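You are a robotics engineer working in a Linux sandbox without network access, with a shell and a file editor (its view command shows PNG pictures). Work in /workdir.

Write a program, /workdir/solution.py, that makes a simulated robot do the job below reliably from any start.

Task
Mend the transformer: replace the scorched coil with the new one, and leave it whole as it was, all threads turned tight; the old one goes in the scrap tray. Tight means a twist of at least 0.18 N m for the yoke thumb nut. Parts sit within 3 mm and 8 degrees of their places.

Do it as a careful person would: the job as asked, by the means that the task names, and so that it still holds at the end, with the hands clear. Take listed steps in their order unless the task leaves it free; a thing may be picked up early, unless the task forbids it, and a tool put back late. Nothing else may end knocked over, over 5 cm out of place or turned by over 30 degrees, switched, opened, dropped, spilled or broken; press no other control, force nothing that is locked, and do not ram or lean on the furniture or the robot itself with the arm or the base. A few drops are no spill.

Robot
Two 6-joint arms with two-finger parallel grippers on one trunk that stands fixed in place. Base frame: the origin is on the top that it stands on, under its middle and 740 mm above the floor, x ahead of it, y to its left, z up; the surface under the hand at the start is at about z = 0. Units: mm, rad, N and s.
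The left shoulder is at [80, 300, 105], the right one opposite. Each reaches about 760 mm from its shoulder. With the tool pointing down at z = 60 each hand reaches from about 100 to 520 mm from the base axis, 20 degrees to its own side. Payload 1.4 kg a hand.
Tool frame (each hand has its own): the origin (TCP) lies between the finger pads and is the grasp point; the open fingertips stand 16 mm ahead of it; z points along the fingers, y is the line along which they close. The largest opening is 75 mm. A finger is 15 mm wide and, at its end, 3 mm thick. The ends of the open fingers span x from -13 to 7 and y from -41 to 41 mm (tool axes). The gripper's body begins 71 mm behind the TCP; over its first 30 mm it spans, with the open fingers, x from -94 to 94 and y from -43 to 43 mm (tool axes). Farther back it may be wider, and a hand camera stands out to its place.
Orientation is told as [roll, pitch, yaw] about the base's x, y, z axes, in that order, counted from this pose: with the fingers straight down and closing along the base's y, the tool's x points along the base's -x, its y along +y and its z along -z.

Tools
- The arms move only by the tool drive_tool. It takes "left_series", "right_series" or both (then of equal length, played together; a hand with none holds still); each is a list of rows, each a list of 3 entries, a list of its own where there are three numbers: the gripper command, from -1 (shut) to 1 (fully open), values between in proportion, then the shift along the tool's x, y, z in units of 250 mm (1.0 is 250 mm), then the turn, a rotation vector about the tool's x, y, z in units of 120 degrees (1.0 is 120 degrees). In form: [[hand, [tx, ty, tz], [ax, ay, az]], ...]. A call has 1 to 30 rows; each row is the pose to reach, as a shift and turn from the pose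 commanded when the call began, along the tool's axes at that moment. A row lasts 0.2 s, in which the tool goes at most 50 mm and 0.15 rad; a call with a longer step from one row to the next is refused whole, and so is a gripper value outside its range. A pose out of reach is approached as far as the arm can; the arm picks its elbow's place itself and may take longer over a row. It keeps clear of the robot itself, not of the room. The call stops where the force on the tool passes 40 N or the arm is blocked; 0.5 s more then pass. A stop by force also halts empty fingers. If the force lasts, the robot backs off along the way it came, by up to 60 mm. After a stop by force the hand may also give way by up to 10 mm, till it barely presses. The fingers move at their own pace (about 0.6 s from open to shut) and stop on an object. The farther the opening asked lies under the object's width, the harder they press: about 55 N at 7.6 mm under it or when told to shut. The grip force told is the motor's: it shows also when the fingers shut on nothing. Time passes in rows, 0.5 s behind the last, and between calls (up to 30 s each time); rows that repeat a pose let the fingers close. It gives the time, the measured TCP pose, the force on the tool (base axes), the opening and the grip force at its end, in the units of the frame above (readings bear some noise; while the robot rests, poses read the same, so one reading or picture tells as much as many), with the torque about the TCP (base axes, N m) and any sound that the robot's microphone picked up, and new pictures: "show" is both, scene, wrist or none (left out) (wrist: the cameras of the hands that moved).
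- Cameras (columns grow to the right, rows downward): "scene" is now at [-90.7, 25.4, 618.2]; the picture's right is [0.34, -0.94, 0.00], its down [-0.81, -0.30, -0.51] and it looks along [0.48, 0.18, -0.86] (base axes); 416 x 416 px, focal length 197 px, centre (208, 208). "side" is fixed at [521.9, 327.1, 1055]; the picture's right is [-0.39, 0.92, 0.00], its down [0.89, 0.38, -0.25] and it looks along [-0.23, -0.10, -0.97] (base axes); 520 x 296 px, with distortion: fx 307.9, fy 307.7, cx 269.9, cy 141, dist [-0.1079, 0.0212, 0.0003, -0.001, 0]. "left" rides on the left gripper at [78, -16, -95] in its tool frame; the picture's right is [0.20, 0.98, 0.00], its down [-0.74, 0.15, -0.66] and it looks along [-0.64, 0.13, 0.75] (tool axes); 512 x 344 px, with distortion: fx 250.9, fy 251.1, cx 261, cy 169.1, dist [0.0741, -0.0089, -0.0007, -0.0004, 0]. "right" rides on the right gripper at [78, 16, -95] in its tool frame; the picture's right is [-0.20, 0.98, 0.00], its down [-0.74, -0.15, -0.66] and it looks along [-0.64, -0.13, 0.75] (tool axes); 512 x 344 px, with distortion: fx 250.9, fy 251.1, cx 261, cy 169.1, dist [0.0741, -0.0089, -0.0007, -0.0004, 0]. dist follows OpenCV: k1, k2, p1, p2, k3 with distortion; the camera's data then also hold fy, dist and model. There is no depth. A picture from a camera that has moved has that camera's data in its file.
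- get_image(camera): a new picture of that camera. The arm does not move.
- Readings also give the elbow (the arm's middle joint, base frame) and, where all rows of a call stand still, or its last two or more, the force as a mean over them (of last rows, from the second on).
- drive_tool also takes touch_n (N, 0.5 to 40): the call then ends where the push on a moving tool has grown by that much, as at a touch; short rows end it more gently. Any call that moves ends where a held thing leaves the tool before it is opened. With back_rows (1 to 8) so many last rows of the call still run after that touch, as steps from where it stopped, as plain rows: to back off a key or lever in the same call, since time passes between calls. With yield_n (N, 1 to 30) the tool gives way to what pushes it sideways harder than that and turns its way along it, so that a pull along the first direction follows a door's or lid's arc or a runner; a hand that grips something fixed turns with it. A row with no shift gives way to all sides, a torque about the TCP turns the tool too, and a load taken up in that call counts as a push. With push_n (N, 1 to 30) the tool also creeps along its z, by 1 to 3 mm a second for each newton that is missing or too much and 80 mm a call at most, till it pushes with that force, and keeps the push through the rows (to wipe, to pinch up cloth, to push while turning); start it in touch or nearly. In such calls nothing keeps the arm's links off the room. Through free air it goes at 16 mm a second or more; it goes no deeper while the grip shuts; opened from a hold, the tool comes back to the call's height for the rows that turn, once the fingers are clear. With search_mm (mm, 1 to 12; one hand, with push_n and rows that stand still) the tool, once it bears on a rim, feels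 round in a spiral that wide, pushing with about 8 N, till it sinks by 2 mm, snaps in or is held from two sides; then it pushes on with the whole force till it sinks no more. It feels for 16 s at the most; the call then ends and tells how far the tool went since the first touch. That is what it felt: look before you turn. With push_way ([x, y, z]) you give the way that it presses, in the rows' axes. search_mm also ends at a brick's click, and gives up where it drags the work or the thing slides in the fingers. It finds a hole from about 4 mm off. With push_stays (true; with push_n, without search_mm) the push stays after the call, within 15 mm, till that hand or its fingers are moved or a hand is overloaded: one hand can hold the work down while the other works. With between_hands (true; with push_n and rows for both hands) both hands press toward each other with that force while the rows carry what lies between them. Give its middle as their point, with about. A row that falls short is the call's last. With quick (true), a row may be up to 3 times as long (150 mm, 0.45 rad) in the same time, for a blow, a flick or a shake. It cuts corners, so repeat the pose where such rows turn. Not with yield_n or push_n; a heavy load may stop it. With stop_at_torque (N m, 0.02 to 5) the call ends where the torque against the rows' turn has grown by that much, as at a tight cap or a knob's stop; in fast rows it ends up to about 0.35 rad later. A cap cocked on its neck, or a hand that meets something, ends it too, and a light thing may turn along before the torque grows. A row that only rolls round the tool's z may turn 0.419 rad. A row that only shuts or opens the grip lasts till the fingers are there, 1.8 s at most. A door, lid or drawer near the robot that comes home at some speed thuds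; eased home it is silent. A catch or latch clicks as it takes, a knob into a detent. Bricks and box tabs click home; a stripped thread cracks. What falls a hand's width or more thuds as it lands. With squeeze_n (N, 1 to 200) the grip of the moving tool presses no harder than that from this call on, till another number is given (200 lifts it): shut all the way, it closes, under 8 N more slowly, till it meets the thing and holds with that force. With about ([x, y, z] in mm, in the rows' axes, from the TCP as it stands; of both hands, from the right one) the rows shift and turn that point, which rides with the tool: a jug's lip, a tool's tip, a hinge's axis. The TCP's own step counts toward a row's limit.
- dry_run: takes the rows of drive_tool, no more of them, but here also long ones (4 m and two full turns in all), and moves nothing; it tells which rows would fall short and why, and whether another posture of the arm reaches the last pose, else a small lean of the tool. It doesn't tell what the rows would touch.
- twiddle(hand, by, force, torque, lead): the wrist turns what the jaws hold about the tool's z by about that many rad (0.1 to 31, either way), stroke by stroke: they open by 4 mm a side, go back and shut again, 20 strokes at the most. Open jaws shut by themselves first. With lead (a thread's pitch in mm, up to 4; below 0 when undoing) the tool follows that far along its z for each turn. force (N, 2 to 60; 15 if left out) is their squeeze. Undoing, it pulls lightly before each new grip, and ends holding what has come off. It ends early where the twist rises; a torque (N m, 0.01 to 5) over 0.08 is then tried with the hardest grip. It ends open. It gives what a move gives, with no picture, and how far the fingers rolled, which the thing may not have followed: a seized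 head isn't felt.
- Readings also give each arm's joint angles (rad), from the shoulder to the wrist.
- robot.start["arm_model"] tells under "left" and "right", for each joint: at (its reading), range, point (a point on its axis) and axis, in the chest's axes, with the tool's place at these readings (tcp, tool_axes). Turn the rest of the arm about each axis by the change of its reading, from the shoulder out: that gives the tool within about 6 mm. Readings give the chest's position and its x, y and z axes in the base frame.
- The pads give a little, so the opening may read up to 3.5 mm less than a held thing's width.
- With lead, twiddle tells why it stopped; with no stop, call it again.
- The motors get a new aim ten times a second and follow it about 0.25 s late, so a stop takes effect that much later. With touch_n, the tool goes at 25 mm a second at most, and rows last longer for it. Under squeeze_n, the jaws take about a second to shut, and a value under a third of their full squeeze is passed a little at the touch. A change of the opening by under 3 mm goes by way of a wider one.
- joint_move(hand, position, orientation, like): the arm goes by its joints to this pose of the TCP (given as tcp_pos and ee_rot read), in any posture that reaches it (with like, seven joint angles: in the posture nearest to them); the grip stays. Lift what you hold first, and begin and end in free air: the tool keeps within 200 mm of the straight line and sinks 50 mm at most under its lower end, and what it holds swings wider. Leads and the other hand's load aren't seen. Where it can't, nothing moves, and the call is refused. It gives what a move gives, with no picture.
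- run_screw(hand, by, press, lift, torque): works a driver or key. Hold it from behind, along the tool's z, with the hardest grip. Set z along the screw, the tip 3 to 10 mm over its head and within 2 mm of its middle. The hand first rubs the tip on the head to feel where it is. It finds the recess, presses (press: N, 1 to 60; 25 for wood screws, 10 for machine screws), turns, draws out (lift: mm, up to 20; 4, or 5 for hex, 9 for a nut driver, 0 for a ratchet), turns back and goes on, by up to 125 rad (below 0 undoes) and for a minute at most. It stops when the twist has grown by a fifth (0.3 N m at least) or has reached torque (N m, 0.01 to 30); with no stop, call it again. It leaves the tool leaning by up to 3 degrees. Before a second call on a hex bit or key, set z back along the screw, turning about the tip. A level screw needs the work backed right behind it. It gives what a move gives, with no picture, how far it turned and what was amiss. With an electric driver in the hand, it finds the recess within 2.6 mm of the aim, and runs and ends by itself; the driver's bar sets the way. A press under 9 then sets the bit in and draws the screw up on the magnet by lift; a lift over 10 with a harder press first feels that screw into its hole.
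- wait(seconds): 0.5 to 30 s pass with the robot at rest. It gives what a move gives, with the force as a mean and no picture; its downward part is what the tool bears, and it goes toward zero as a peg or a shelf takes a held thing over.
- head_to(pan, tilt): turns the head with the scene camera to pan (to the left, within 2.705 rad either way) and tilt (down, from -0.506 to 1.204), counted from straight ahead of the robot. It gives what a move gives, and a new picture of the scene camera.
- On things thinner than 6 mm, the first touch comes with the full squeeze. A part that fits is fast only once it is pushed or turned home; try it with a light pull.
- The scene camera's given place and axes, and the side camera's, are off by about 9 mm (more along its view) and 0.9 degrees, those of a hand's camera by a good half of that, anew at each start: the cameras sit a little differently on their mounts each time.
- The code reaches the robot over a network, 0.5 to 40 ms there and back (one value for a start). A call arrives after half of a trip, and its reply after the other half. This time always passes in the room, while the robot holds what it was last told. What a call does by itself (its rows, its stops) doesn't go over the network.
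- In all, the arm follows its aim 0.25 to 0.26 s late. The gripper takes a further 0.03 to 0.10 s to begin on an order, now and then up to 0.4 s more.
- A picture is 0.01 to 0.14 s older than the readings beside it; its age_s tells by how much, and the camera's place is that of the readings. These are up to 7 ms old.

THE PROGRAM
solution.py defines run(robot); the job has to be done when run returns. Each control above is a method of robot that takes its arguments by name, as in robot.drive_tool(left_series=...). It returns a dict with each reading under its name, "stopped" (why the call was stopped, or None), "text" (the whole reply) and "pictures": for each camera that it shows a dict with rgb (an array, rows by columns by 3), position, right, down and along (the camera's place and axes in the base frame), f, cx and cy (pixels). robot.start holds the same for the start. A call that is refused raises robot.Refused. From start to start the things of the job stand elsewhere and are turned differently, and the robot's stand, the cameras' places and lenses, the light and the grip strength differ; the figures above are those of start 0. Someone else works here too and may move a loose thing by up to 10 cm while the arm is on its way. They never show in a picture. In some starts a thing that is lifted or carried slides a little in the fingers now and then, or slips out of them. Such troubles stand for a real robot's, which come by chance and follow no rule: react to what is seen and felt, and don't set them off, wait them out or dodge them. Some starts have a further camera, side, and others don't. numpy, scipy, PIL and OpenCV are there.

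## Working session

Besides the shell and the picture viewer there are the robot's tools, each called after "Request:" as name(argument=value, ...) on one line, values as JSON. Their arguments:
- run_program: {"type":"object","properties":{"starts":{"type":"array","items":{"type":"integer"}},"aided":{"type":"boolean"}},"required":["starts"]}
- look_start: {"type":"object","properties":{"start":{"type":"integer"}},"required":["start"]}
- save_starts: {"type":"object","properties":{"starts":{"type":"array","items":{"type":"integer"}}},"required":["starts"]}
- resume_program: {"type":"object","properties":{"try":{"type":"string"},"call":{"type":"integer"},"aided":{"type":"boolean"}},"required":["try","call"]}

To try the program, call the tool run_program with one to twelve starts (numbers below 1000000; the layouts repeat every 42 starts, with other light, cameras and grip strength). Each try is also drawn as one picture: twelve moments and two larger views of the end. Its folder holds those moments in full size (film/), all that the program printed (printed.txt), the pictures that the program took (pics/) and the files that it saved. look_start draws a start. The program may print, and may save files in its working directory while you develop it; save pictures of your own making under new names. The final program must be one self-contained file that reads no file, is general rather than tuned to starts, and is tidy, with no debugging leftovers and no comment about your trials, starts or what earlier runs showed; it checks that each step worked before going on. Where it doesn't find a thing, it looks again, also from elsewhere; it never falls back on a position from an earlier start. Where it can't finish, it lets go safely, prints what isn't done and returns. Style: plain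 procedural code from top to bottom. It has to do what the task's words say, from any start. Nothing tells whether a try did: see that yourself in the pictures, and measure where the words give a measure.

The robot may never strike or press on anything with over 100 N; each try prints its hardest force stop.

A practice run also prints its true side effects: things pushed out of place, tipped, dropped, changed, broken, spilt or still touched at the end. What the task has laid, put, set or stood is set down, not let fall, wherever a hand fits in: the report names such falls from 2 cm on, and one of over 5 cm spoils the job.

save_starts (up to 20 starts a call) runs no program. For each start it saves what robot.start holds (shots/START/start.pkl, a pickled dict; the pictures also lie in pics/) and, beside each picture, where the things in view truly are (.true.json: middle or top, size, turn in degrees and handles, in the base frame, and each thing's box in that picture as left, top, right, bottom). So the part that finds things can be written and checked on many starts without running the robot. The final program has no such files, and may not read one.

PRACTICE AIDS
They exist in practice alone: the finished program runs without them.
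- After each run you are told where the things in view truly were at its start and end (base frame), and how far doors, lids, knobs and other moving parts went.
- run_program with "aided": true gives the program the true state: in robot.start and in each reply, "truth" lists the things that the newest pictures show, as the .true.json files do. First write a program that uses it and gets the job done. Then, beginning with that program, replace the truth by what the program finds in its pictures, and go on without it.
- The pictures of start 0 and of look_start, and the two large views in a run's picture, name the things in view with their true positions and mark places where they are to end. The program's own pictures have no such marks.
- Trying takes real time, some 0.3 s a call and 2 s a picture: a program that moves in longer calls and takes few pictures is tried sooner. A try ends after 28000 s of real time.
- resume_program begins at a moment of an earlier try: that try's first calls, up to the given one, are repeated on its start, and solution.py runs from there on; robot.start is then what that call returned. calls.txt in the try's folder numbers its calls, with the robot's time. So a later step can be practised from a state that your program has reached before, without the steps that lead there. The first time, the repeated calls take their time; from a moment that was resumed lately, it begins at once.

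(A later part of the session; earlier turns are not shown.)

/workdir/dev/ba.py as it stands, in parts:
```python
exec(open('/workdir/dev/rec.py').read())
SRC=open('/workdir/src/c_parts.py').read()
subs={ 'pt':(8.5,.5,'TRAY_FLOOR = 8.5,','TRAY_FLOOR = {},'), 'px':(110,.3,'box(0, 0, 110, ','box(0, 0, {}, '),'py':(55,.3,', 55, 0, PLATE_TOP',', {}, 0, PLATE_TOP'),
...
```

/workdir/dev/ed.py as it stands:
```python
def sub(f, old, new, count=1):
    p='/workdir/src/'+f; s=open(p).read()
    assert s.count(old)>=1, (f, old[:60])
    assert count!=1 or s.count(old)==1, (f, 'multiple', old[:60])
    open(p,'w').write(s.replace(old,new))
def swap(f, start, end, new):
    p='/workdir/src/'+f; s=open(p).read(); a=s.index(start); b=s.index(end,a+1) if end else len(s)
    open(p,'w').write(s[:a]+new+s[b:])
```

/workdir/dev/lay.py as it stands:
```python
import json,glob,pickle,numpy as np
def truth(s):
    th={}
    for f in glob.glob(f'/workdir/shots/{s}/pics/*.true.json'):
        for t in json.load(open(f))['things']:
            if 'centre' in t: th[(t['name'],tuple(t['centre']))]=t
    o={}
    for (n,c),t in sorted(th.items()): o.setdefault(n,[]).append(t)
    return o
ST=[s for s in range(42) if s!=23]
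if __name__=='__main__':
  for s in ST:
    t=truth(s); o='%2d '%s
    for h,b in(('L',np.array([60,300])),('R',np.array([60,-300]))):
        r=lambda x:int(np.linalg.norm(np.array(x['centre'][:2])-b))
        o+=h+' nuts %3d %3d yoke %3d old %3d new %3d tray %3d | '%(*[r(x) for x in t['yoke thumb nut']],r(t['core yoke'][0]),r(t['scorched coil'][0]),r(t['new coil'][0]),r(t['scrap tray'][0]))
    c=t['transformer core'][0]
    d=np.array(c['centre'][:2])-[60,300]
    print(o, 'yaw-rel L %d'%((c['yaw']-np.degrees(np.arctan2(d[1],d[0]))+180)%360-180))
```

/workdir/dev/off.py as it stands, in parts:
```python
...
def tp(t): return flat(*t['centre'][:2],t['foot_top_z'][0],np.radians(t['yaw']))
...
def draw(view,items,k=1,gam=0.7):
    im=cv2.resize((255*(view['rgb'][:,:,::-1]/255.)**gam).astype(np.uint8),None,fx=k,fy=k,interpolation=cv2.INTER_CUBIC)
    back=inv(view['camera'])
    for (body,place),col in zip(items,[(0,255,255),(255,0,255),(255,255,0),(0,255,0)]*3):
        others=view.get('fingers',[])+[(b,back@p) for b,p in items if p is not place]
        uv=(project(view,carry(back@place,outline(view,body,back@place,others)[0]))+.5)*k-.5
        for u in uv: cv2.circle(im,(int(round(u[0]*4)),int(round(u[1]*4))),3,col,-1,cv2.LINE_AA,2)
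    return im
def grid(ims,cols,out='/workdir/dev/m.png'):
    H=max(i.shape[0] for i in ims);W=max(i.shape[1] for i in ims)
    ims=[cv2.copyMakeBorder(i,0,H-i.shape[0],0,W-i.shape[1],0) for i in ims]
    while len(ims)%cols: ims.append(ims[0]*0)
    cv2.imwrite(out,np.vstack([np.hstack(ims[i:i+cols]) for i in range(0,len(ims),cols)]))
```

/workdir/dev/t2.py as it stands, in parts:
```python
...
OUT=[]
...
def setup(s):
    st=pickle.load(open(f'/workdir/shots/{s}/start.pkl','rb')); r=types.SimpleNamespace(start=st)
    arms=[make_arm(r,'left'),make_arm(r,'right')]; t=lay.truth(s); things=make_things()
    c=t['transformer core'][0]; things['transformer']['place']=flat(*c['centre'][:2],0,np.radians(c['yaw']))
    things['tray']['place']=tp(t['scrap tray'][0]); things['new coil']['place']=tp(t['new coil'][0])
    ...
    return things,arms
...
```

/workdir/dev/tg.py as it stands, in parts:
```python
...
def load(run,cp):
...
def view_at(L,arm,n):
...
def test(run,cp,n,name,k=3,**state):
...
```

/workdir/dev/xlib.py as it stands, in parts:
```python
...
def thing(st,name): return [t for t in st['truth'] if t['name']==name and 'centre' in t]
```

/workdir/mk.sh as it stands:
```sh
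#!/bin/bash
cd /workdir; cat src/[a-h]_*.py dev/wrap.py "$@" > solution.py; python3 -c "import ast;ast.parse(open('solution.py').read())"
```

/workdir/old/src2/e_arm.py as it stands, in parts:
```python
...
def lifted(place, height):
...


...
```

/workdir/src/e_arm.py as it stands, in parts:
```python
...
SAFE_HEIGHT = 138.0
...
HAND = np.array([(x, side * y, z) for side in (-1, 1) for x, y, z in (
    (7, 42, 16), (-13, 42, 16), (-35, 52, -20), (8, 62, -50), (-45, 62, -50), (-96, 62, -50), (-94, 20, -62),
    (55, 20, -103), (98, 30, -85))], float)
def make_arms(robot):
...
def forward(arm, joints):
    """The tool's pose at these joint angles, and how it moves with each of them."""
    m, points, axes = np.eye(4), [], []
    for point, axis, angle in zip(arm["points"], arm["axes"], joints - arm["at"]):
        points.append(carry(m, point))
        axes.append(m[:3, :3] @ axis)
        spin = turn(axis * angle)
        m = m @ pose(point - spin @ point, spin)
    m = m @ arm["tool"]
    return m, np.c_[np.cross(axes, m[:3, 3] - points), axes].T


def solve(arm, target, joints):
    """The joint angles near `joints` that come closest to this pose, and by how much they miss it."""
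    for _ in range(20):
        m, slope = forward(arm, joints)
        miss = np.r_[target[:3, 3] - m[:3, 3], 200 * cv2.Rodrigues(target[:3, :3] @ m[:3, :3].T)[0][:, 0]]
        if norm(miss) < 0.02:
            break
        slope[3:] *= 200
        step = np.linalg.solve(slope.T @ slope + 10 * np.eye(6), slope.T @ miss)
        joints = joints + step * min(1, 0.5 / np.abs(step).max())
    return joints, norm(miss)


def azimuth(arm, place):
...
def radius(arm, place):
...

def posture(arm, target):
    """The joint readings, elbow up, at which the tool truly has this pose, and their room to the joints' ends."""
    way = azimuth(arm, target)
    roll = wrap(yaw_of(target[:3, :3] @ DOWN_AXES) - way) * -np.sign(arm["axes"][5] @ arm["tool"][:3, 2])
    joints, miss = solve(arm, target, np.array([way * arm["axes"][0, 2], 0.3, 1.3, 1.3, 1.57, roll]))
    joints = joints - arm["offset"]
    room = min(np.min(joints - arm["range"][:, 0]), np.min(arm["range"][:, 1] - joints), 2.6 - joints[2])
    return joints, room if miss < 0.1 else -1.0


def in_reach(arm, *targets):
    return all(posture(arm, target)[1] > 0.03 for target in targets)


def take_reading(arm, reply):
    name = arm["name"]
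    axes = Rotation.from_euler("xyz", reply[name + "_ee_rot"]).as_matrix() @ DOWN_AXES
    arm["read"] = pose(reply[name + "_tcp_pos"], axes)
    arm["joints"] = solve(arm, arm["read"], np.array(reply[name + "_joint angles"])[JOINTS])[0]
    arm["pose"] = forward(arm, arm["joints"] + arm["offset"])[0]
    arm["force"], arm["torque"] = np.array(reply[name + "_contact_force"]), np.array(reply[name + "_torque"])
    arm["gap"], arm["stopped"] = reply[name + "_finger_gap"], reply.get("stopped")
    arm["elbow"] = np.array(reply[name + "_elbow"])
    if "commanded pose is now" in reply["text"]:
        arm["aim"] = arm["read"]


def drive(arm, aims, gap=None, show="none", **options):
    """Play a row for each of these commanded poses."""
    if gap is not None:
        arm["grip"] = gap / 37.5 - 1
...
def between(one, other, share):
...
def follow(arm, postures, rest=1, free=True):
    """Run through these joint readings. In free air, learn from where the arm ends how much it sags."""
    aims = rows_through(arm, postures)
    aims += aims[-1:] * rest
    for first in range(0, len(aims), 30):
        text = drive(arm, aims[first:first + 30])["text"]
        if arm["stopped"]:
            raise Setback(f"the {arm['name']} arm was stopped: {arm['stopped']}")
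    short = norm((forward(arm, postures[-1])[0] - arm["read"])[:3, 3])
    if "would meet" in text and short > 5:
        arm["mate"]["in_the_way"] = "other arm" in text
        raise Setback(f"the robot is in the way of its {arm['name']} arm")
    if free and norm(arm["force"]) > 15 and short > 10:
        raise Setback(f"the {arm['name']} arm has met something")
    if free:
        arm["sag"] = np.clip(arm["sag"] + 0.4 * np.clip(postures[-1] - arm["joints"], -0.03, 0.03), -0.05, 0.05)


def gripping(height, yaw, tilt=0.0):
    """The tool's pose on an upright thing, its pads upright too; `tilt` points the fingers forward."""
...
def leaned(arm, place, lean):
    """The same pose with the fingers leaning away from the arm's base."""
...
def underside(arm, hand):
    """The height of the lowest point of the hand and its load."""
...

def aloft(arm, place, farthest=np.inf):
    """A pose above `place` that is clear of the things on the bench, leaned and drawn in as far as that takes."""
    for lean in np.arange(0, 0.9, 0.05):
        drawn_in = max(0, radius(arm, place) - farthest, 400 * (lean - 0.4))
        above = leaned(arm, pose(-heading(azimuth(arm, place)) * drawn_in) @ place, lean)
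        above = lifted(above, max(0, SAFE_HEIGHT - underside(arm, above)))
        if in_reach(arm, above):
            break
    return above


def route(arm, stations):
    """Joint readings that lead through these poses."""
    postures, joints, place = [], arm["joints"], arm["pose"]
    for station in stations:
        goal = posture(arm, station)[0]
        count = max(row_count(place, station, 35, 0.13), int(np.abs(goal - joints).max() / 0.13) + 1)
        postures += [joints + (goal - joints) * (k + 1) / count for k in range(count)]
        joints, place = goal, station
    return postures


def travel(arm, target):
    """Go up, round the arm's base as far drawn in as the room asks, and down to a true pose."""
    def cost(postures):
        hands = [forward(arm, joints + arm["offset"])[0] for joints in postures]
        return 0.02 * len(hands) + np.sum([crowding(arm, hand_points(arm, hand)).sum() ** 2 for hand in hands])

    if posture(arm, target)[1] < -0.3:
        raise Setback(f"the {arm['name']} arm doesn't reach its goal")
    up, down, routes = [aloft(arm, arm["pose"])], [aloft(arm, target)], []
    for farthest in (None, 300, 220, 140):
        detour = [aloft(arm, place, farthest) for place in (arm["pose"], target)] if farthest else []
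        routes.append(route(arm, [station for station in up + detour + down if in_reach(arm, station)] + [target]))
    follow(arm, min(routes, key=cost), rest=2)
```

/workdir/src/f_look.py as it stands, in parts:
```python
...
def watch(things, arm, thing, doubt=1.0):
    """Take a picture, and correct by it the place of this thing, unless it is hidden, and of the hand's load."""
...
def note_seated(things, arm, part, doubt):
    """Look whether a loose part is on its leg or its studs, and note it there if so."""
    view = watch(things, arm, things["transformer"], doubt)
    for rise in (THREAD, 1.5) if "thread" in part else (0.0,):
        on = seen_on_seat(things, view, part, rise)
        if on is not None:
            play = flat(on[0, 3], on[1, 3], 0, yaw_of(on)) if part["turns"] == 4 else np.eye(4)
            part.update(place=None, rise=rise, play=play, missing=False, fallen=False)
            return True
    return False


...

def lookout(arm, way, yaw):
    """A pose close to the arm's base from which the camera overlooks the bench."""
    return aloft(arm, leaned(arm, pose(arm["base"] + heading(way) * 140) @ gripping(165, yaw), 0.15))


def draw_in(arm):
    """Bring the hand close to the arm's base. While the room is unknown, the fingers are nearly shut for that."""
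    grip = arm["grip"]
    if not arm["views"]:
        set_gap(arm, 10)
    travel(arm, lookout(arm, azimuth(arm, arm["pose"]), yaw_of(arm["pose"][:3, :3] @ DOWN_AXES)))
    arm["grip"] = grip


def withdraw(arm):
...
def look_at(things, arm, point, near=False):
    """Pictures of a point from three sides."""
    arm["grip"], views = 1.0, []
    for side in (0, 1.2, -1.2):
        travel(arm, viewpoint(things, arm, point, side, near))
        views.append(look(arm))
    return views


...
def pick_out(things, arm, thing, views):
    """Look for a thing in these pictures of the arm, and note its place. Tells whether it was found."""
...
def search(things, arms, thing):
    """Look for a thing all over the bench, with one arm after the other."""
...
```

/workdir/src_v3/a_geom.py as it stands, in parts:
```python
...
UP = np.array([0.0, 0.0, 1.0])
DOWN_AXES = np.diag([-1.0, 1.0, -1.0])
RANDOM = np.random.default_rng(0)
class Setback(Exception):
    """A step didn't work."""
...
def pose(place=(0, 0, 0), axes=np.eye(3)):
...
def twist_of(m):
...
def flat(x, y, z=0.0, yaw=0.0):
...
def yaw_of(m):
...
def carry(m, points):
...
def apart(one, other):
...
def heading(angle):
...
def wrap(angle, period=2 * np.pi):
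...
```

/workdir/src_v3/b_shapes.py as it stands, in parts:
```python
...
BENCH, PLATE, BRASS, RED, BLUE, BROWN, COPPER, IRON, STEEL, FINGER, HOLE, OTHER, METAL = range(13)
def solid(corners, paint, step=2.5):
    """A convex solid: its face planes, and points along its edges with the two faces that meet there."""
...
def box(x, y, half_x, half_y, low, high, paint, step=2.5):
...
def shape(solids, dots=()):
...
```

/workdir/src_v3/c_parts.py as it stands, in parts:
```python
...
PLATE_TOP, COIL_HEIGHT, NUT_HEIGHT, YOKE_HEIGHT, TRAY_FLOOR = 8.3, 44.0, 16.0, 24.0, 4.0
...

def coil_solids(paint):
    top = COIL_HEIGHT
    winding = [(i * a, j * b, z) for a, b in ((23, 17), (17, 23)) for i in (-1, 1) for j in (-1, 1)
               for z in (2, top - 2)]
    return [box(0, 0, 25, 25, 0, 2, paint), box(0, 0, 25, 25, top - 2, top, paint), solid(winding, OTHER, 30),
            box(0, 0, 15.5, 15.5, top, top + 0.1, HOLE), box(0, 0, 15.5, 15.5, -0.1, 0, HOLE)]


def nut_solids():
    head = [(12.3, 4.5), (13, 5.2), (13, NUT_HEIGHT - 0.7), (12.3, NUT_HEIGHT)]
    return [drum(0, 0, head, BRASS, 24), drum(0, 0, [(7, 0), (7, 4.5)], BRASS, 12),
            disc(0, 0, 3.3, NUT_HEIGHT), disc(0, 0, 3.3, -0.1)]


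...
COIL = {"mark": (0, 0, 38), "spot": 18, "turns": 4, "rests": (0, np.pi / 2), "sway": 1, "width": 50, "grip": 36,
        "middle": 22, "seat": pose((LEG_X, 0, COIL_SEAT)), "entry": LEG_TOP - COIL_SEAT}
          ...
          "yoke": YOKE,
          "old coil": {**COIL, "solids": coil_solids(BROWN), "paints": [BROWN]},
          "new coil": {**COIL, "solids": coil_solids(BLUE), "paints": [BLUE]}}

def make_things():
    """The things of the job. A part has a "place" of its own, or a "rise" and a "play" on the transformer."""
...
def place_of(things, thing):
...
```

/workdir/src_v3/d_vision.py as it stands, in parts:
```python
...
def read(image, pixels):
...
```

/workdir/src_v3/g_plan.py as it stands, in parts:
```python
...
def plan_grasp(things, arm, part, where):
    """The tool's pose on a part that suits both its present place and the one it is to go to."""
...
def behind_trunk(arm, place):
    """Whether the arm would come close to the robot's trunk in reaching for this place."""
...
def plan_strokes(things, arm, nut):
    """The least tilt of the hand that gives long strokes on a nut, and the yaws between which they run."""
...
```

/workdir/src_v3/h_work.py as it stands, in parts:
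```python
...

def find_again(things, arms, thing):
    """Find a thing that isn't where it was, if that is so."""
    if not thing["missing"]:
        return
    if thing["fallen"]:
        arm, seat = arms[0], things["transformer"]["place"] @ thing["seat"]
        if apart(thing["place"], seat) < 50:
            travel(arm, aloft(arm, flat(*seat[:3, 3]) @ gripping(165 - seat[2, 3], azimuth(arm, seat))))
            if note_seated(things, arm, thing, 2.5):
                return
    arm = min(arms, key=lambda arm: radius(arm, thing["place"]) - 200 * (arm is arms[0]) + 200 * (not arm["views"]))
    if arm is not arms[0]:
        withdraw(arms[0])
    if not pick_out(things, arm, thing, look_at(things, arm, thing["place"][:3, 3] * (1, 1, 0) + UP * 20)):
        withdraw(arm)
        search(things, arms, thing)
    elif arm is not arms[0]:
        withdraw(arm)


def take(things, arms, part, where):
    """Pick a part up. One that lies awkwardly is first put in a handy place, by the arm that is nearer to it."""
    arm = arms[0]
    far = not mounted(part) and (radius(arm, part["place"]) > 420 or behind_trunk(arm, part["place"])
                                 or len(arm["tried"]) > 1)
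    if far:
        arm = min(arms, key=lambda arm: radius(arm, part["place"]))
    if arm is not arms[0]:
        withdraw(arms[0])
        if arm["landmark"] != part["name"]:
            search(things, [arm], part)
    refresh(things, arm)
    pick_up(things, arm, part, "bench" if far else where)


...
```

```bash
cd /workdir && cp -r src src_v4 && cat > dev/e1.py <<'EOF'
exec(open('/workdir/dev/ed.py').read())
# --- arm
sub('e_arm.py','''    """The tool's pose at these joint angles, and how it moves with each of them."""''',
 '''    """The tool's pose at these joint angles, how it moves with each of them, and where the elbow is."""''')
sub('e_arm.py','''    return m, np.c_[np.cross(axes, m[:3, 3] - points), axes].T
''','''    return m, np.c_[np.cross(axes, m[:3, 3] - points), axes].T, points[2]
''')
sub('e_arm.py','m, slope = forward(arm, joints)','m, slope, _ = forward(arm, joints)')
swap('e_arm.py','def posture(arm, target):','def in_reach','''def spare_space(arm, hand, joints):
    """How much the hand may come nearer to the arm's base or to the trunk, and the elbow stick out to the side."""
    points = carry(hand, HAND)
    from_base = norm(points - arm["base"] - np.outer(np.minimum(points[:, 2], 105), UP), axis=1).min()
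    sticking_out = (abs(forward(arm, joints)[2][1]) - abs(arm["base"][1])) * (joints[1] < 0)
    return min(from_base - 66, norm(points[:, :2], axis=1).min() - 85, 87 - sticking_out)


def posture(arm, target):
    """The joint readings, elbow up, at which the tool truly has this pose, and how far they are from a limit."""
    way = azimuth(arm, target)
    roll = wrap(yaw_of(target[:3, :3] @ DOWN_AXES) - way) * -np.sign(arm["axes"][5] @ arm["tool"][:3, 2])
    joints, miss = solve(arm, target, np.array([way * arm["axes"][0, 2], 0.3, 1.3, 1.3, 1.57, roll]))
    joints = joints - arm["offset"]
    room = min(*(joints - arm["range"][:, 0]), *(arm["range"][:, 1] - joints), joints[1] + 0.8, 2.6 - joints[2],
               spare_space(arm, target, joints) / 400)
    return joints, room if miss < 0.1 else -1.0


''')
sub('e_arm.py','''    if "commanded pose is now" in reply["text"]:
        arm["aim"] = arm["read"]
''','''    if "commanded pose is now" in reply["text"]:
        arm["aim"] = arm["read"]
    elif "out of reach" in reply["text"]:
        arm["aim"], arm["stopped"] = forward(arm, arm["joints"] + arm["sag"])[0], "it can't get there"
    if "would meet the other arm" in reply["text"]:
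        arm["mate"]["in_the_way"] = True
''')
swap('e_arm.py','''        text = drive(arm, aims[first:first + 30])["text"]''','''    if free:
        arm["sag"]''','''        drive(arm, aims[first:first + 30])
        if arm["stopped"]:
            raise Setback(f"the {arm['name']} arm was stopped: {arm['stopped']}")
    short = norm((forward(arm, postures[-1])[0] - arm["read"])[:3, 3])
    if free and short > (10 if norm(arm["force"]) > 15 else 30):
        if norm(arm["force"]) < 8:
            arm["aim"] = forward(arm, arm["joints"] + arm["sag"])[0]
        raise Setback(f"the {arm['name']} arm hasn't got to its goal")
''')
swap('e_arm.py','def aloft(','def route','''def aloft(arm, place, farthest=np.inf):
    """A pose above `place` that is clear of the things on the bench: leaned, drawn in or righted as that takes."""
    way = azimuth(arm, place)
    righted = [pose(place[:3, 3]) @ gripping(0, yaw) for yaw in (yaw_of(place[:3, :3] @ DOWN_AXES), way)]
    for hand in [place] + righted * int(place[2, 2] > -0.85):
        for lean in np.arange(0, 0.9, 0.05):
            drawn_in = max(0, radius(arm, place) - farthest, 400 * (lean - 0.4))
            above = leaned(arm, pose(-heading(way) * drawn_in) @ hand, lean)
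            above = lifted(above, max(0, SAFE_HEIGHT - underside(arm, above)))
            if in_reach(arm, above):
                return above
    return lifted(place, max(0, SAFE_HEIGHT - underside(arm, place)))


''')
sub('e_arm.py','(None, 300, 220, 140)','(None, 300, 230, 180, 140)')
# --- looking
swap('f_look.py','def lookout(','def draw_in','''def lookout(arm, way, yaw):
    """A pose as close to the arm's base as can be, from which the camera overlooks the bench."""
    for reach in range(140, 240, 10):
        hand = leaned(arm, pose(arm["base"] + heading(way) * reach) @ gripping(165, yaw), 0.15)
        if in_reach(arm, hand):
            break
    return aloft(arm, hand)


''')
sub('f_look.py','''    for side in (0, 1.2, -1.2):
''','''    for side in (0, 1.2, -1.2) + RANDOM.uniform(-0.25, 0.25, 3):
''')
sub('f_look.py','''    view = watch(things, arm, things["transformer"], doubt)
    for rise in''','''    try:
        view = watch(things, arm, things["transformer"], doubt)
    except Setback:
        things["transformer"]["missing"] = False  # the part may lie across it and hide it
        return False
    for rise in''')
swap('h_work.py','def find_again(','def take(','''def fallen_on_seat(things, arm, part, within_mm):
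    """If a fallen part is this near to its seat, look whether it has come to rest on that."""
    if not part["fallen"]:
        return False
    seat = things["transformer"]["place"] @ part["seat"]
    if apart(part["place"], seat) > within_mm:
        return False
    travel(arm, aloft(arm, flat(*seat[:3, 3]) @ gripping(165 - seat[2, 3], azimuth(arm, seat))))
    return note_seated(things, arm, part, 2.5)


def find_again(things, arms, thing):
    """Find a thing that isn't where it was, if that is so."""
    if not thing["missing"] or fallen_on_seat(things, arms[0], thing, 50):
        return
    arm = min(arms, key=lambda arm: radius(arm, thing["place"]) - 200 * (arm is arms[0]) + 200 * (not arm["views"]))
    if arm is not arms[0]:
        withdraw(arms[0])
    if not pick_out(things, arm, thing, look_at(things, arm, thing["place"][:3, 3] * (1, 1, 0) + UP * 20)):
        withdraw(arm)
        search(things, arms, thing)
    elif arm is not arms[0]:
        withdraw(arm)
    fallen_on_seat(things, arms[0], thing, 8)


''')
EOF
python3 dev/e1.py && cat > dev/t5.py <<'EOF'
exec(open('/workdir/dev/tg.py').read())
things,arms,L=load('032_start64',176)
arm=arms[0]
ims=[]
for n in (250,252,254):
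    v=view_at(L,arm,n); ims.append(draw(v,[],1,0.6))
    print([(t['name'],t['centre'],t['yaw'],t['tilt']) for t in L[n]['r']['truth'] if 'scorch' in t['name'] and 'centre' in t])
grid(ims,2)
EOF
python3 dev/t5.py
```

```text
[('scorched coil', [188.0, 295.0, 32.0], 0.0, 93)]
[('scorched coil', [188.0, 295.0, 32.0], 0.0, 93)]
[('scorched coil', [188.0, 295.0, 32.0], 0.0, 93)]
```

View /workdir/dev/m.png

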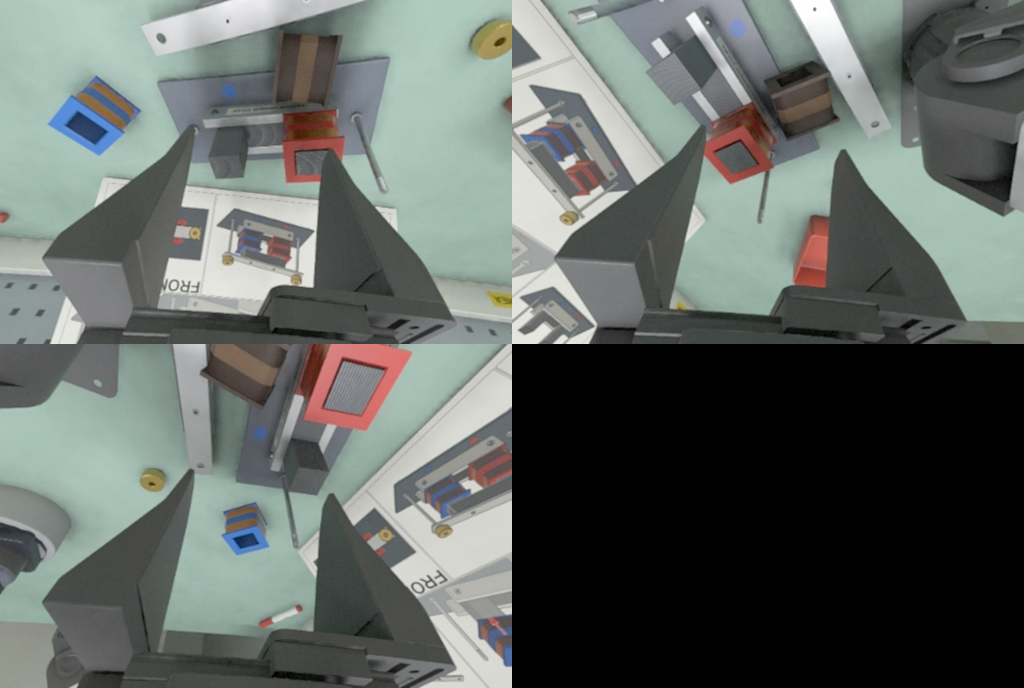

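```bash
cd /workdir && diff -r src_v4 src | head -150
```

```text
diff -r src_v4/e_arm.py src/e_arm.py
42c42
<     """The tool's pose at these joint angles, and how it moves with each of them."""
---
>     """The tool's pose at these joint angles, how it moves with each of them, and where the elbow is."""
50c50
<     return m, np.c_[np.cross(axes, m[:3, 3] - points), axes].T
---
>     return m, np.c_[np.cross(axes, m[:3, 3] - points), axes].T, points[2]
56c56
<         m, slope = forward(arm, joints)
---
>         m, slope, _ = forward(arm, joints)
74a75,82
> def spare_space(arm, hand, joints):
>     """How much the hand may come nearer to the arm's base or to the trunk, and the elbow stick out to the side."""
>     points = carry(hand, HAND)
>     from_base = norm(points - arm["base"] - np.outer(np.minimum(points[:, 2], 105), UP), axis=1).min()
>     sticking_out = (abs(forward(arm, joints)[2][1]) - abs(arm["base"][1])) * (joints[1] < 0)
>     return min(from_base - 66, norm(points[:, :2], axis=1).min() - 85, 87 - sticking_out)
> 
> 
76c84
<     """The joint readings, elbow up, at which the tool truly has this pose, and their room to the joints' ends."""
---
>     """The joint readings, elbow up, at which the tool truly has this pose, and how far they are from a limit."""
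81c89,90
<     room = min(np.min(joints - arm["range"][:, 0]), np.min(arm["range"][:, 1] - joints), 2.6 - joints[2])
---
>     room = min(*(joints - arm["range"][:, 0]), *(arm["range"][:, 1] - joints), joints[1] + 0.8, 2.6 - joints[2],
>                spare_space(arm, target, joints) / 400)
99a109,112
>     elif "out of reach" in reply["text"]:
>         arm["aim"], arm["stopped"] = forward(arm, arm["joints"] + arm["sag"])[0], "it can't get there"
>     if "would meet the other arm" in reply["text"]:
>         arm["mate"]["in_the_way"] = True
161c174
<         text = drive(arm, aims[first:first + 30])["text"]
---
>         drive(arm, aims[first:first + 30])
165,169c178,181
<     if "would meet" in text and short > 5:
<         arm["mate"]["in_the_way"] = "other arm" in text
<         raise Setback(f"the robot is in the way of its {arm['name']} arm")
<     if free and norm(arm["force"]) > 15 and short > 10:
<         raise Setback(f"the {arm['name']} arm has met something")
---
>     if free and short > (10 if norm(arm["force"]) > 15 else 30):
>         if norm(arm["force"]) < 8:
>             arm["aim"] = forward(arm, arm["joints"] + arm["sag"])[0]
>         raise Setback(f"the {arm['name']} arm hasn't got to its goal")
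268,275c280,290
<     """A pose above `place` that is clear of the things on the bench, leaned and drawn in as far as that takes."""
<     for lean in np.arange(0, 0.9, 0.05):
<         drawn_in = max(0, radius(arm, place) - farthest, 400 * (lean - 0.4))
<         above = leaned(arm, pose(-heading(azimuth(arm, place)) * drawn_in) @ place, lean)
<         above = lifted(above, max(0, SAFE_HEIGHT - underside(arm, above)))
<         if in_reach(arm, above):
<             break
<     return above
---
>     """A pose above `place` that is clear of the things on the bench: leaned, drawn in or righted as that takes."""
>     way = azimuth(arm, place)
>     righted = [pose(place[:3, 3]) @ gripping(0, yaw) for yaw in (yaw_of(place[:3, :3] @ DOWN_AXES), way)]
>     for hand in [place] + righted * int(place[2, 2] > -0.85):
>         for lean in np.arange(0, 0.9, 0.05):
>             drawn_in = max(0, radius(arm, place) - farthest, 400 * (lean - 0.4))
>             above = leaned(arm, pose(-heading(way) * drawn_in) @ hand, lean)
>             above = lifted(above, max(0, SAFE_HEIGHT - underside(arm, above)))
>             if in_reach(arm, above):
>                 return above
>     return lifted(place, max(0, SAFE_HEIGHT - underside(arm, place)))
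298c313
<     for farthest in (None, 300, 220, 140):
---
>     for farthest in (None, 300, 230, 180, 140):
diff -r src_v4/f_look.py src/f_look.py
166c166,170
<     view = watch(things, arm, things["transformer"], doubt)
---
>     try:
>         view = watch(things, arm, things["transformer"], doubt)
>     except Setback:
>         things["transformer"]["missing"] = False  # the part may lie across it and hide it
>         return False
299,300c303,308
<     """A pose close to the arm's base from which the camera overlooks the bench."""
<     return aloft(arm, leaned(arm, pose(arm["base"] + heading(way) * 140) @ gripping(165, yaw), 0.15))
---
>     """A pose as close to the arm's base as can be, from which the camera overlooks the bench."""
>     for reach in range(140, 240, 10):
>         hand = leaned(arm, pose(arm["base"] + heading(way) * reach) @ gripping(165, yaw), 0.15)
>         if in_reach(arm, hand):
>             break
>     return aloft(arm, hand)
356c364
<     for side in (0, 1.2, -1.2):
---
>     for side in (0, 1.2, -1.2) + RANDOM.uniform(-0.25, 0.25, 3):
diff -r src_v4/h_work.py src/h_work.py
301a302,312
> def fallen_on_seat(things, arm, part, within_mm):
>     """If a fallen part is this near to its seat, look whether it has come to rest on that."""
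>     if not part["fallen"]:
>         return False
>     seat = things["transformer"]["place"] @ part["seat"]
>     if apart(part["place"], seat) > within_mm:
>         return False
>     travel(arm, aloft(arm, flat(*seat[:3, 3]) @ gripping(165 - seat[2, 3], azimuth(arm, seat))))
>     return note_seated(things, arm, part, 2.5)
> 
> 
304c315
<     if not thing["missing"]:
---
>     if not thing["missing"] or fallen_on_seat(things, arms[0], thing, 50):
306,311d316
<     if thing["fallen"]:
<         arm, seat = arms[0], things["transformer"]["place"] @ thing["seat"]
<         if apart(thing["place"], seat) < 50:
<             travel(arm, aloft(arm, flat(*seat[:3, 3]) @ gripping(165 - seat[2, 3], azimuth(arm, seat))))
<             if note_seated(things, arm, thing, 2.5):
<                 return
319a325
>     fallen_on_seat(things, arms[0], thing, 8)
```

```bash
cd /workdir && cat > dev/e2.py <<'EOF'
exec(open('/workdir/dev/ed.py').read())
swap('c_parts.py','def coil_solids','def nut_solids','''def coil_solids(paint, wire=OTHER, tape=OTHER):
    """A coil's flanges, winding and bore. Its wire and the tape round it show well only when it lies on its side."""
    def winding(low, high, paint):
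        return solid([(i * a, j * b, z) for a, b in ((23, 17), (17, 23)) for i in (-1, 1) for j in (-1, 1)
                      for z in (low, high)], paint, 30 if paint == OTHER else 2.5)

    top = COIL_HEIGHT
    layers = [(2, top - 2, wire)] if wire == tape else [(2, 15.5, wire), (15.5, 28.5, tape), (28.5, top - 2, wire)]
    return [box(0, 0, 25, 25, 0, 2, paint), box(0, 0, 25, 25, top - 2, top, paint), *(winding(*one) for one in layers),
            box(0, 0, 15.5, 15.5, top, top + 0.1, HOLE), box(0, 0, 15.5, 15.5, -0.1, 0, HOLE)]


''')
sub('c_parts.py','''          "old coil": {**COIL, "solids": coil_solids(BROWN), "paints": [BROWN]},
          "new coil": {**COIL, "solids": coil_solids(BLUE), "paints": [BLUE]}}''',
'''          "old coil": {**COIL, "solids": coil_solids(BROWN), "paints": [BROWN],
                       "toppled": [shape(coil_solids(BROWN, BROWN, COPPER)), shape(coil_solids(BROWN))]},
          "new coil": {**COIL, "solids": coil_solids(BLUE), "paints": [BLUE],
                       "toppled": [shape(coil_solids(BLUE, COPPER, BLUE)), shape(coil_solids(BLUE))]}}''')
EOF
python3 dev/e2.py && cat > dev/t5.py <<'EOF'
exec(open('/workdir/dev/tg.py').read())
def log(*a): print(*a)
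things,arms,L=load('032_start64',176)
arm=arms[0]
COL=np.array([(120,200,120),(160,110,110),(0,220,220),(0,0,255),(255,0,0),(30,60,110),(0,130,255),(90,90,90),(220,220,220),(40,40,40),(0,0,0),(255,0,255)],np.uint8)
ims=[]
for n in (250,252,254):
    v=view_at(L,arm,n); ims.append(COL[v['paint'][:12].argmax(0)])
yk=[t for t in L[250]['r']['truth'] if t['name']=='core yoke' and 'centre' in t][0]; print(yk)
ims+=test('032_start64',176,254,'old coil',yoke=dict(rise=None,missing=False,fallen=False,place=tp(yk)))
grid(ims,3)
EOF
python3 dev/t5.py
```

```text
{'name': 'core yoke', 'centre': [152.0, 260.0, 12.0], 'size': [200.0, 28.0, 24.0], 'yaw': -71.0, 'tilt': 0, 'foot_top_z': [0.0, 24.0]}
   likely 0 (172.0 297.1 3.4 | yaw -90.7 lean 5.8) 1.17
   likely 1.6 (174.6 316.3 35.5 | yaw -4.1 lean 90.5) 1.51
   fit old coil (177.8 296.2 5.5 | yaw 92.6 lean 7.0) [0.17 0.22 0.26]
   fit old coil (176.9 274.4 32.0 | yaw 165.5 lean 87.3) [0.5  0.46 0.49]
032_start64 254 old coil => 0.41 (array([176., 296.,  33.]), '(176.9 274.4 32.0 | yaw 165.5 lean 87.3)') TRUE [([188.0, 295.0, 32.0], 0.0, 93)] 7s
```

View /workdir/dev/m.png

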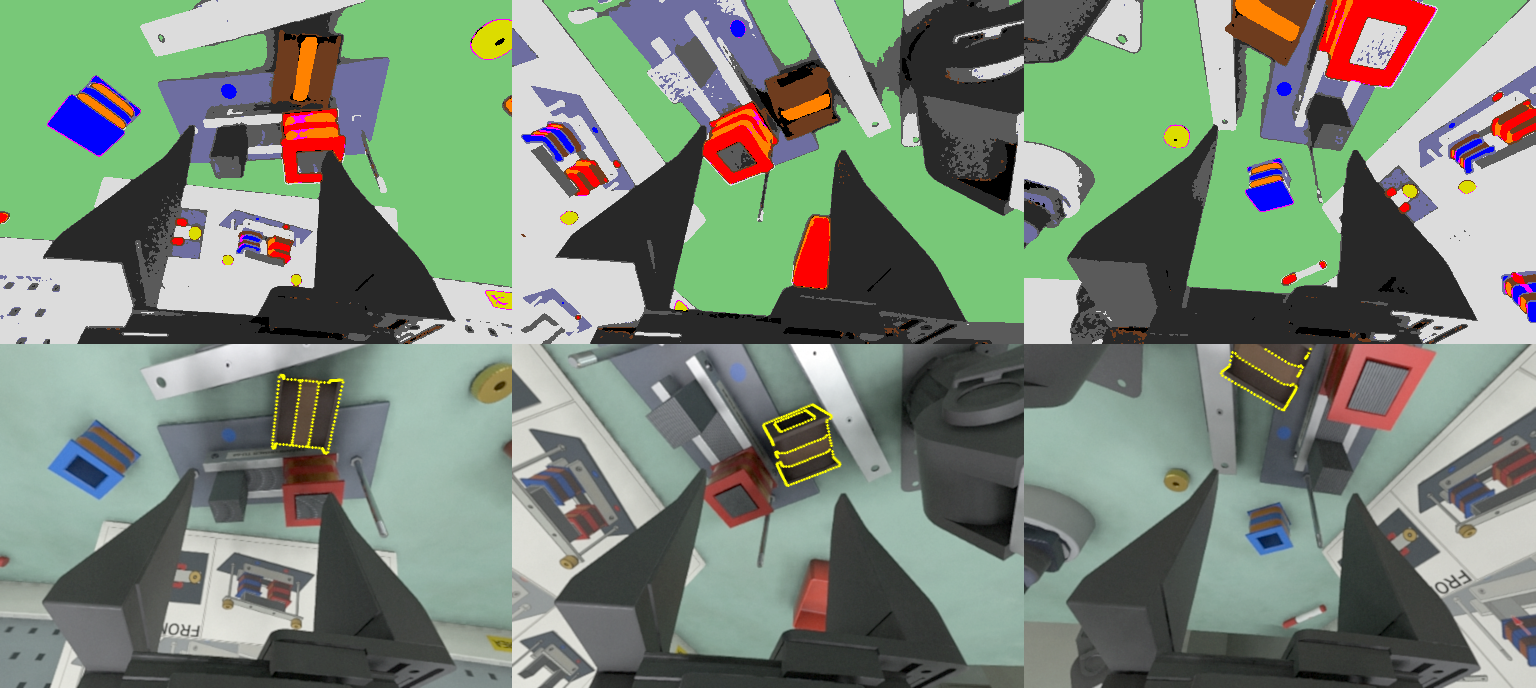

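```bash
cd /workdir && cat > dev/t6.py <<'EOF'
exec(open('/workdir/dev/t2.py').read().split("if __name__")[0])
def log(*a):
    if a[0]=='grasp': OUT.append('%s>%s c%.1f y%.1f t%.1f'%(a[1][:3],a[2][:2],a[3],a[5],a[7]))
    if a[0]=='strokes': OUT.append('st t%.2f %.2f r%d'%(a[1][0],a[1][2]-a[1][1],a[3]))
for s in lay.ST:
    things,arms=setup(s); arm=arms[0]; OUT.clear(); t0=time.time()
    for n in ('first nut','second nut'): plan_strokes(things,arm,things[n])
    things['first nut']['rise']=things['second nut']['rise']=None
    plan_grasp(things,arm,things['yoke'],'bench'); things['yoke']['rise']=None
    plan_grasp(things,arm,things['old coil'],'tray'); things['old coil']['rise']=None
    new=things['new coil']
    if radius(arm,new['place'])>420 or behind_trunk(arm,new['place']):
        a=min(arms,key=lambda a: radius(a,new['place'])); plan_grasp(things,a,new,'bench')
    else: plan_grasp(things,arm,new,'transformer')
    print(s,' | '.join(OUT),flush=True)
EOF
(python3 dev/t6.py src_v4 > dev/t6_old.txt &) ; time python3 dev/t6.py src > dev/t6_new.txt; sleep 5; diff dev/t6_old.txt dev/t6_new.txt
```

```text
1c1
< 0 st t0.00 3.70 r203 | st t0.00 3.70 r307 | yok>be c0.1 y3.1 t0.0 | old>tr c0.2 y3.1 t0.0 | new>tr c0.0 y-1.6 t0.0
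---
> 0 st t0.00 1.29 r203 | st t0.00 3.70 r307 | yok>be c0.1 y3.1 t0.0 | old>tr c0.2 y3.1 t0.0 | new>tr c0.0 y-1.6 t0.0
3,4c3,4
< 2 st t0.00 3.70 r159 | st t0.00 3.70 r290 | yok>be c0.1 y3.1 t0.0 | old>tr c0.4 y3.1 t0.0 | new>be c0.1 y3.1 t0.0
< 3 st t0.00 3.70 r266 | st t0.00 3.70 r234 | yok>be c0.2 y0.0 t0.0 | old>tr c0.5 y0.0 t0.0 | new>tr c0.1 y3.1 t0.0
---
> 2 st t0.00 2.04 r159 | st t0.00 3.70 r290 | yok>be c0.1 y3.1 t0.0 | old>tr c0.4 y3.1 t0.0 | new>be c0.1 y3.1 t0.0
> 3 st t0.48 2.22 r266 | st t0.00 3.70 r234 | yok>be c0.2 y0.0 t0.0 | old>tr c0.5 y0.0 t0.0 | new>tr c0.1 y3.1 t0.0
6c6
< 5 st t0.00 3.70 r328 | st t0.00 3.70 r156 | yok>be c0.0 y0.0 t0.0 | old>tr c0.0 y0.0 t0.0 | new>be c0.0 y0.0 t0.0
---
> 5 st t0.00 3.70 r328 | st t0.00 3.15 r156 | yok>be c0.0 y0.0 t0.0 | old>tr c0.3 y0.0 t0.0 | new>be c0.0 y0.0 t0.0
10,11c10,11
< 9 st t0.00 3.70 r288 | st t0.08 3.70 r369 | yok>be c0.2 y3.1 t0.0 | old>tr c0.5 y3.1 t0.0 | new>tr c0.1 y1.6 t0.0
< 10 st t0.00 3.70 r229 | st t0.08 3.70 r378 | yok>be c0.1 y3.1 t0.0 | old>tr c0.4 y3.1 t0.0 | new>tr c0.4 y0.0 t0.0
---
> 9 st t0.00 3.70 r288 | st t0.08 3.70 r369 | yok>be c0.2 y3.1 t0.0 | old>tr c0.5 y3.1 t0.0 | new>tr c10.2 y3.1 t0.1
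> 10 st t0.00 3.70 r229 | st t0.08 3.70 r378 | yok>be c0.1 y3.1 t0.0 | old>tr c0.4 y3.1 t0.0 | new>tr c6.6 y0.0 t0.3
13,22d12
< 12 st t0.00 3.70 r218 | st t0.00 3.70 r288 | yok>be c0.2 y3.1 t0.0 | old>tr c0.2 y3.1 t0.0 | new>tr c0.0 y0.0 t0.0
< 13 st t0.00 3.70 r176 | st t0.00 3.70 r349 | yok>be c0.0 y3.1 t0.0 | old>tr c0.3 y3.1 t0.0 | new>tr c0.3 y3.1 t0.0
< 14 st t0.08 3.70 r390 | st t0.56 2.59 r449 | yok>be c0.3 y0.0 t0.0 | old>tr c0.5 y3.1 t0.0 | new>be c0.1 y3.1 t0.0
< 15 st t0.16 2.96 r399 | st t0.00 3.70 r321 | yok>be c0.2 y0.0 t0.0 | old>tr c0.1 y0.0 t0.0 | new>tr c0.1 y0.0 t0.0
< 16 st t0.00 3.70 r257 | st t0.00 3.70 r284 | yok>be c0.2 y3.1 t0.0 | old>tr c0.2 y3.1 t0.0 | new>be c0.1 y0.0 t0.0
< 17 st t0.00 3.70 r179 | st t0.00 3.70 r257 | yok>be c0.2 y3.1 t0.0 | old>tr c0.5 y3.1 t0.0 | new>tr c0.1 y-1.6 t0.0
< 18 st t0.00 3.70 r164 | st t0.00 3.70 r249 | yok>be c0.1 y3.1 t0.0 | old>tr c0.2 y3.1 t0.0 | new>tr c0.0 y-1.6 t0.0
< 19 st t0.24 2.59 r409 | st t0.00 3.70 r233 | yok>be c0.0 y0.0 t0.0 | old>tr c0.0 y0.0 t0.0 | new>be c0.0 y0.0 t0.0
< 20 st t0.16 2.96 r398 | st t0.08 3.70 r366 | yok>be c0.2 y0.0 t0.0 | old>tr c0.5 y0.0 t0.0 | new>tr c0.1 y0.0 t0.0
< 21 st t0.00 3.70 r304 | st t0.00 3.70 r211 | yok>be c0.1 y0.0 t0.0 | old>tr c0.4 y0.0 t0.0 | new>be c0.1 y1.6 t0.0Traceback (most recent call last):
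  File "/workdir/dev/t6.py", line 7, in <module>
    for n in ('first nut','second nut'): plan_strokes(things,arm,things[n])
                                         ~~~~~~~~~~~~^^^^^^^^^^^^^^^^^^^^^^
  File "/workdir/src/g_plan.py", line 146, in plan_strokes
    raise Setback(f"the {nut['name']} is out of reach")
Setback: the first nut is out of reach

real	0m9.654s
user	0m9.552s
sys	0m0.040s
```

```bash
cd /workdir && cat > dev/t7.py <<'EOF'
exec(open('/workdir/dev/t2.py').read().split("if __name__")[0])
def terms(arm,hand):
    joints=posture(arm,hand)[0]; points = carry(hand, HAND)
    return (norm(points - arm["base"] - np.outer(np.minimum(points[:, 2], 105), UP), axis=1).min(), norm(points[:, :2], axis=1).min(), -(abs(forward(arm, joints)[2][1]) - abs(arm["base"][1])) * (joints[1] < 0))
for s in lay.ST:
    things,arms=setup(s); arm=arms[0]; out=[]
    for n in ('first nut','second nut'):
        place=place_of(things,things[n])
        T=np.array([terms(arm,place@gripping(20,yaw)) for yaw in azimuth(arm, place) - yaw_of(place) + np.linspace(-1.85, 1.85, 21)])
        out.append('%s r%d %s'%(place[:2,3].round(),radius(arm,place),T.min(0).round()))
    c=things['new coil']['place']
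    print(s,arm['name'],' | '.join(out),'coil',c[:2,3],round(radius(arm,c)),behind_trunk(arm,c))
EOF
python3 dev/t7.py src
```

```text
0 left [146. 116.] r202 [144.  72. -56.] | [320. 138.] r306 [229. 235.   0.] coil [160. -68.] 381 False
1 left [212. 123.] r232 [167. 132. -24.] | [278. 287.] r218 [155. 285. -11.] coil [395. 154.] 365 False
2 left [124. 155.] r158 [108.  85. -98.] | [300. 137.] r289 [214. 215.   0.] coil [432.  81.] 432 False
3 left [177.  61.] r265 [194.  73.   0.] | [275. 207.] r234 [168. 230. -15.] coil [205. -59.] 387 False
4 left [216. -86.] r415 [330. 119.   0.] | [234.  90.] r273 [200. 137.   0.] coil [376. 179.] 338 False
5 left [229.  19.] r327 [248. 116.   0.] | [161. 181.] r155 [105. 128. -93.] coil [ 329. -221.] 586 False
6 left [237. 244.] r185 [133. 226. -38.] | [389. 156.] r359 [277. 305.   0.] coil [ 257. -179.] 518 False
7 left [207.  80.] r264 [192. 109.   0.] | [381. 108.] r373 [291. 282.   0.] coil [ 319. -160.] 528 False
8 left [369. 282.] r309 [232. 350.  -0.] | [229. 388.] r190 [136. 338.   8.] coil [366.  80.] 377 False
9 left [220.  60.] r287 [213. 114.   0.] | [384. 124.] r369 [286. 290.   0.] coil [132. -49.] 356 False
10 left [257. 184.] r228 [163. 202. -21.] | [429. 220.] r377 [294. 368.   0.] coil [153.  22.] 293 False
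11 right [ 468. -253.] r410 [325. 418.   0.] | [ 308. -179.] r276 [202. 243.   0.] coil [ 577. -428.] 533 False
12 left [99. 85.] r218 [155.  17. -42.] | [273. 107.] r287 [212. 179.   0.] coil [358. 146.] 335 False
13 left [212. 212.] r175 [124. 186. -58.] | [382. 166.] r348 [267. 303.   0.] coil [182.  71.] 260 False
14 left [367.  60.] r389 [305. 258.   0.] | [493. 182.] r449 [362. 412.   0.] coil [259. -93.] 440 False
15 left [365.  43.] r398 [314. 254.   0.] | [371. 219.] r321 [242. 317.   0.] coil [226. 111.] 252 False
16 left [147.  58.] r257 [186.  44.  -4.] | [299. 146.] r284 [209. 219.   0.] coil [ 100. -103.] 405 True
17 right [ 239. -311.] r179 [127. 278. -15.] | [ 257. -135.] r256 [186. 177.  -3.] coil [ 230. -449.] 226 False
18 left [214. 245.] r163 [113. 211. -54.] | [286. 405.] r249 [180. 385. -11.] coil [283. 128.] 282 False
19 left [392.  61.] r409 [324. 283.   0.] | [250. 165.] r233 [167. 185. -20.] coil [ 262. -243.] 579 False
20 left [262. -43.] r398 [314. 152.   0.] | [366.  99.] r365 [283. 265.   0.] coil [119.  82.] 226 False
21 left [261.  72.] r304 [227. 157.   0.] | [265. 248.] r210 [150. 249. -22.] coil [  17. -113.] 415 True
22 left [276. 189.] r242 [175. 220. -11.] | [240. 361.] r189 [135. 319.   5.] coil [266.  93.] 292 False
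24 left [254. 155.] r241 [174. 184. -14.] | [426. 189.] r382 [299. 352.   0.] coil [139.  31.] 280 False
25 left [142.  97.] r219 [156.  58. -40.] | [318. 103.] r324 [245. 220.   0.] coil [ 132. -124.] 430 False
26 left [225. 135.] r233 [167. 148. -22.] | [381. 217.] r331 [251. 324.   0.] coil [215. -44.] 377 False
27 left [210.  91.] r257 [186. 116.  -3.] | [288. 249.] r233 [167. 266. -11.] coil [121. -60.] 365 False
28 left [224. 187.] r199 [142. 177. -45.] | [398. 211.] r349 [268. 336.   0.] coil [151.  61.] 256 False
29 left [331.  97.] r338 [258. 231.   0.] | [205. 219.] r165 [114. 186. -65.] coil [ 334. -170.] 544 False
30 left [162.  82.] r240 [173.  68. -19.] | [312. 176.] r280 [206. 244.   0.] coil [226. -64.] 400 False
31 left [358. 102.] r357 [276. 258.   0.] | [322. 274.] r262 [191. 309.  -1.] coil [248.  68.] 299 False
32 left [227.   4.] r340 [259. 113.   0.] | [331. 146.] r311 [233. 247.   0.] coil [ 164. -100.] 413 False
33 left [145.  76.] r239 [172.  50. -20.] | [267. 202.] r228 [163. 221. -19.] coil [255.  -1.] 359 False
34 left [105.  59.] r245 [176.   8. -15.] | [255. 153.] r244 [176. 183. -12.] coil [226. -45.] 383 False
35 left [247. 100.] r274 [201. 153.   0.] | [305. 266.] r247 [178. 290.  -4.] coil [274. -41.] 403 False
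36 left [213.  97.] r253 [183. 120.  -6.] | [347. 211.] r300 [224. 292.   0.] coil [ 300. -146.] 506 False
37 left [261. 156.] r247 [178. 190.  -9.] | [283. 330.] r224 [160. 321.  -3.] coil [369. 105.] 365 False
38 left [260. 129.] r262 [191. 176.   0.] | [412. 217.] r361 [279. 352.   0.] coil [ 222. -149.] 477 False
39 left [213. 173.] r198 [141. 161. -48.] | [379. 231.] r326 [247. 330.   0.] coil [400.  71.] 410 False
40 left [319. 148.] r300 [224. 238.   0.] | [347. 322.] r287 [212. 359.  -0.] coil [236.  67.] 292 False
41 left [ 99. 105.] r198 [141.  30. -61.] | [205. 245.] r154 [104. 205. -62.] coil [243.  98.] 272 False
```

```bash
cd /workdir && cat > dev/x14.py <<'EOF'
def main(robot):
    things, arms = make_things(), make_arms(robot)
    arm = arms[0]
    draw_in(arm)
    travel(arm, pose(arm["base"] + heading(-0.8) * 300) @ gripping(170, -0.8))
    R = np.random.default_rng(2); out = []
    for k in range(420):
        p = np.array([R.uniform(-30, 150), R.uniform(-130, 130), (20, 36, 123, 170)[k % 4]])
        way = azimuth(arm, pose(p)); yaw = R.uniform(-1.85, 1.85)
        t = pose(p) @ gripping(0, way + yaw)
        s = pose((260, p[1], p[2])); s = s @ gripping(0, azimuth(arm, s) + yaw)
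        j = posture(arm, t)[0]
        ps = [posture(arm, eased0(arm, between(s, t, u)))[0] for u in np.linspace(0, 1, 12)]
        aims = [forward(arm, q)[0] for q in ps]
        steps = [twist_of(inv(arm["aim"]) @ aim) for aim in aims]
        rows = [[1.0, (step[:3] / 250).tolist(), (step[3:] / (2 * np.pi / 3)).tolist()] for step in steps]
        try: r = robot.r.dry_run(left_series=rows)
        except robot.Refused as e:
            log('ref', e); continue
        log(k, p, round(yaw, 2), r['text'][:150].replace('\n', ' | '))
        out.append((t, j, aims, r['text']))
    pickle.dump(out, open('dry.pkl', 'wb'))
def eased0(arm, p): return p
EOF
./mk.sh dev/x14.py
```

```text
(no output)
```

Request:
run_program(starts=[0], aided=true)

```text
start 0: the program ran to its end; ended at 15 s after 423 calls; force stops 0; side effects: none; picture: runs/034_start0/film.png
truly, at the start (base frame, mm): transformer core middle [233.0, 127.0, 57.0], turned -173.0 degrees; red transformer coil middle [271.0, 132.0, 55.0], turned -173.0 degrees; new coil middle [160.0, -68.0, 22.0], turned 10.0 degrees; core yoke middle [233.0, 127.0, 91.0], turned -173.0 degrees; yoke thumb nut middle [320.0, 138.0, 111.0], turned -173.0 degrees; yoke thumb nut middle [145.0, 116.0, 111.0], turned -173.0 degrees; scorched coil middle [194.0, 122.0, 55.0], turned -173.0 degrees; scrap tray top [512.0, 339.0, 4.0], turned -98.0 degrees; scrap tray middle [512.0, 339.0, 20.0], turned -98.0 degrees; marker pen middle [156.0, -453.0, 9.0], turned -155.0 degrees; leaflet middle [515.0, -43.0, 133.0], turned -138.0 degrees
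truly, at the end (base frame, mm): transformer core middle [233.0, 127.0, 57.0], turned -173.0 degrees; red transformer coil middle [271.0, 132.0, 55.0], turned -173.0 degrees; new coil middle [160.0, -68.0, 22.0], turned 10.0 degrees; core yoke middle [233.0, 127.0, 91.0], turned -173.0 degrees; yoke thumb nut middle [320.0, 138.0, 111.0], turned -173.0 degrees; yoke thumb nut middle [145.0, 116.0, 111.0], turned -173.0 degrees; scorched coil middle [194.0, 122.0, 55.0], turned -173.0 degrees; scrap tray top [512.0, 339.0, 4.0], turned -98.0 degrees; marker pen middle [156.0, -453.0, 9.0], turned -155.0 degrees; leaflet middle [515.0, -43.0, 133.0], turned -138.0 degrees; scrap tray middle [512.0, 339.0, 20.0], turned -98.0 degrees
```

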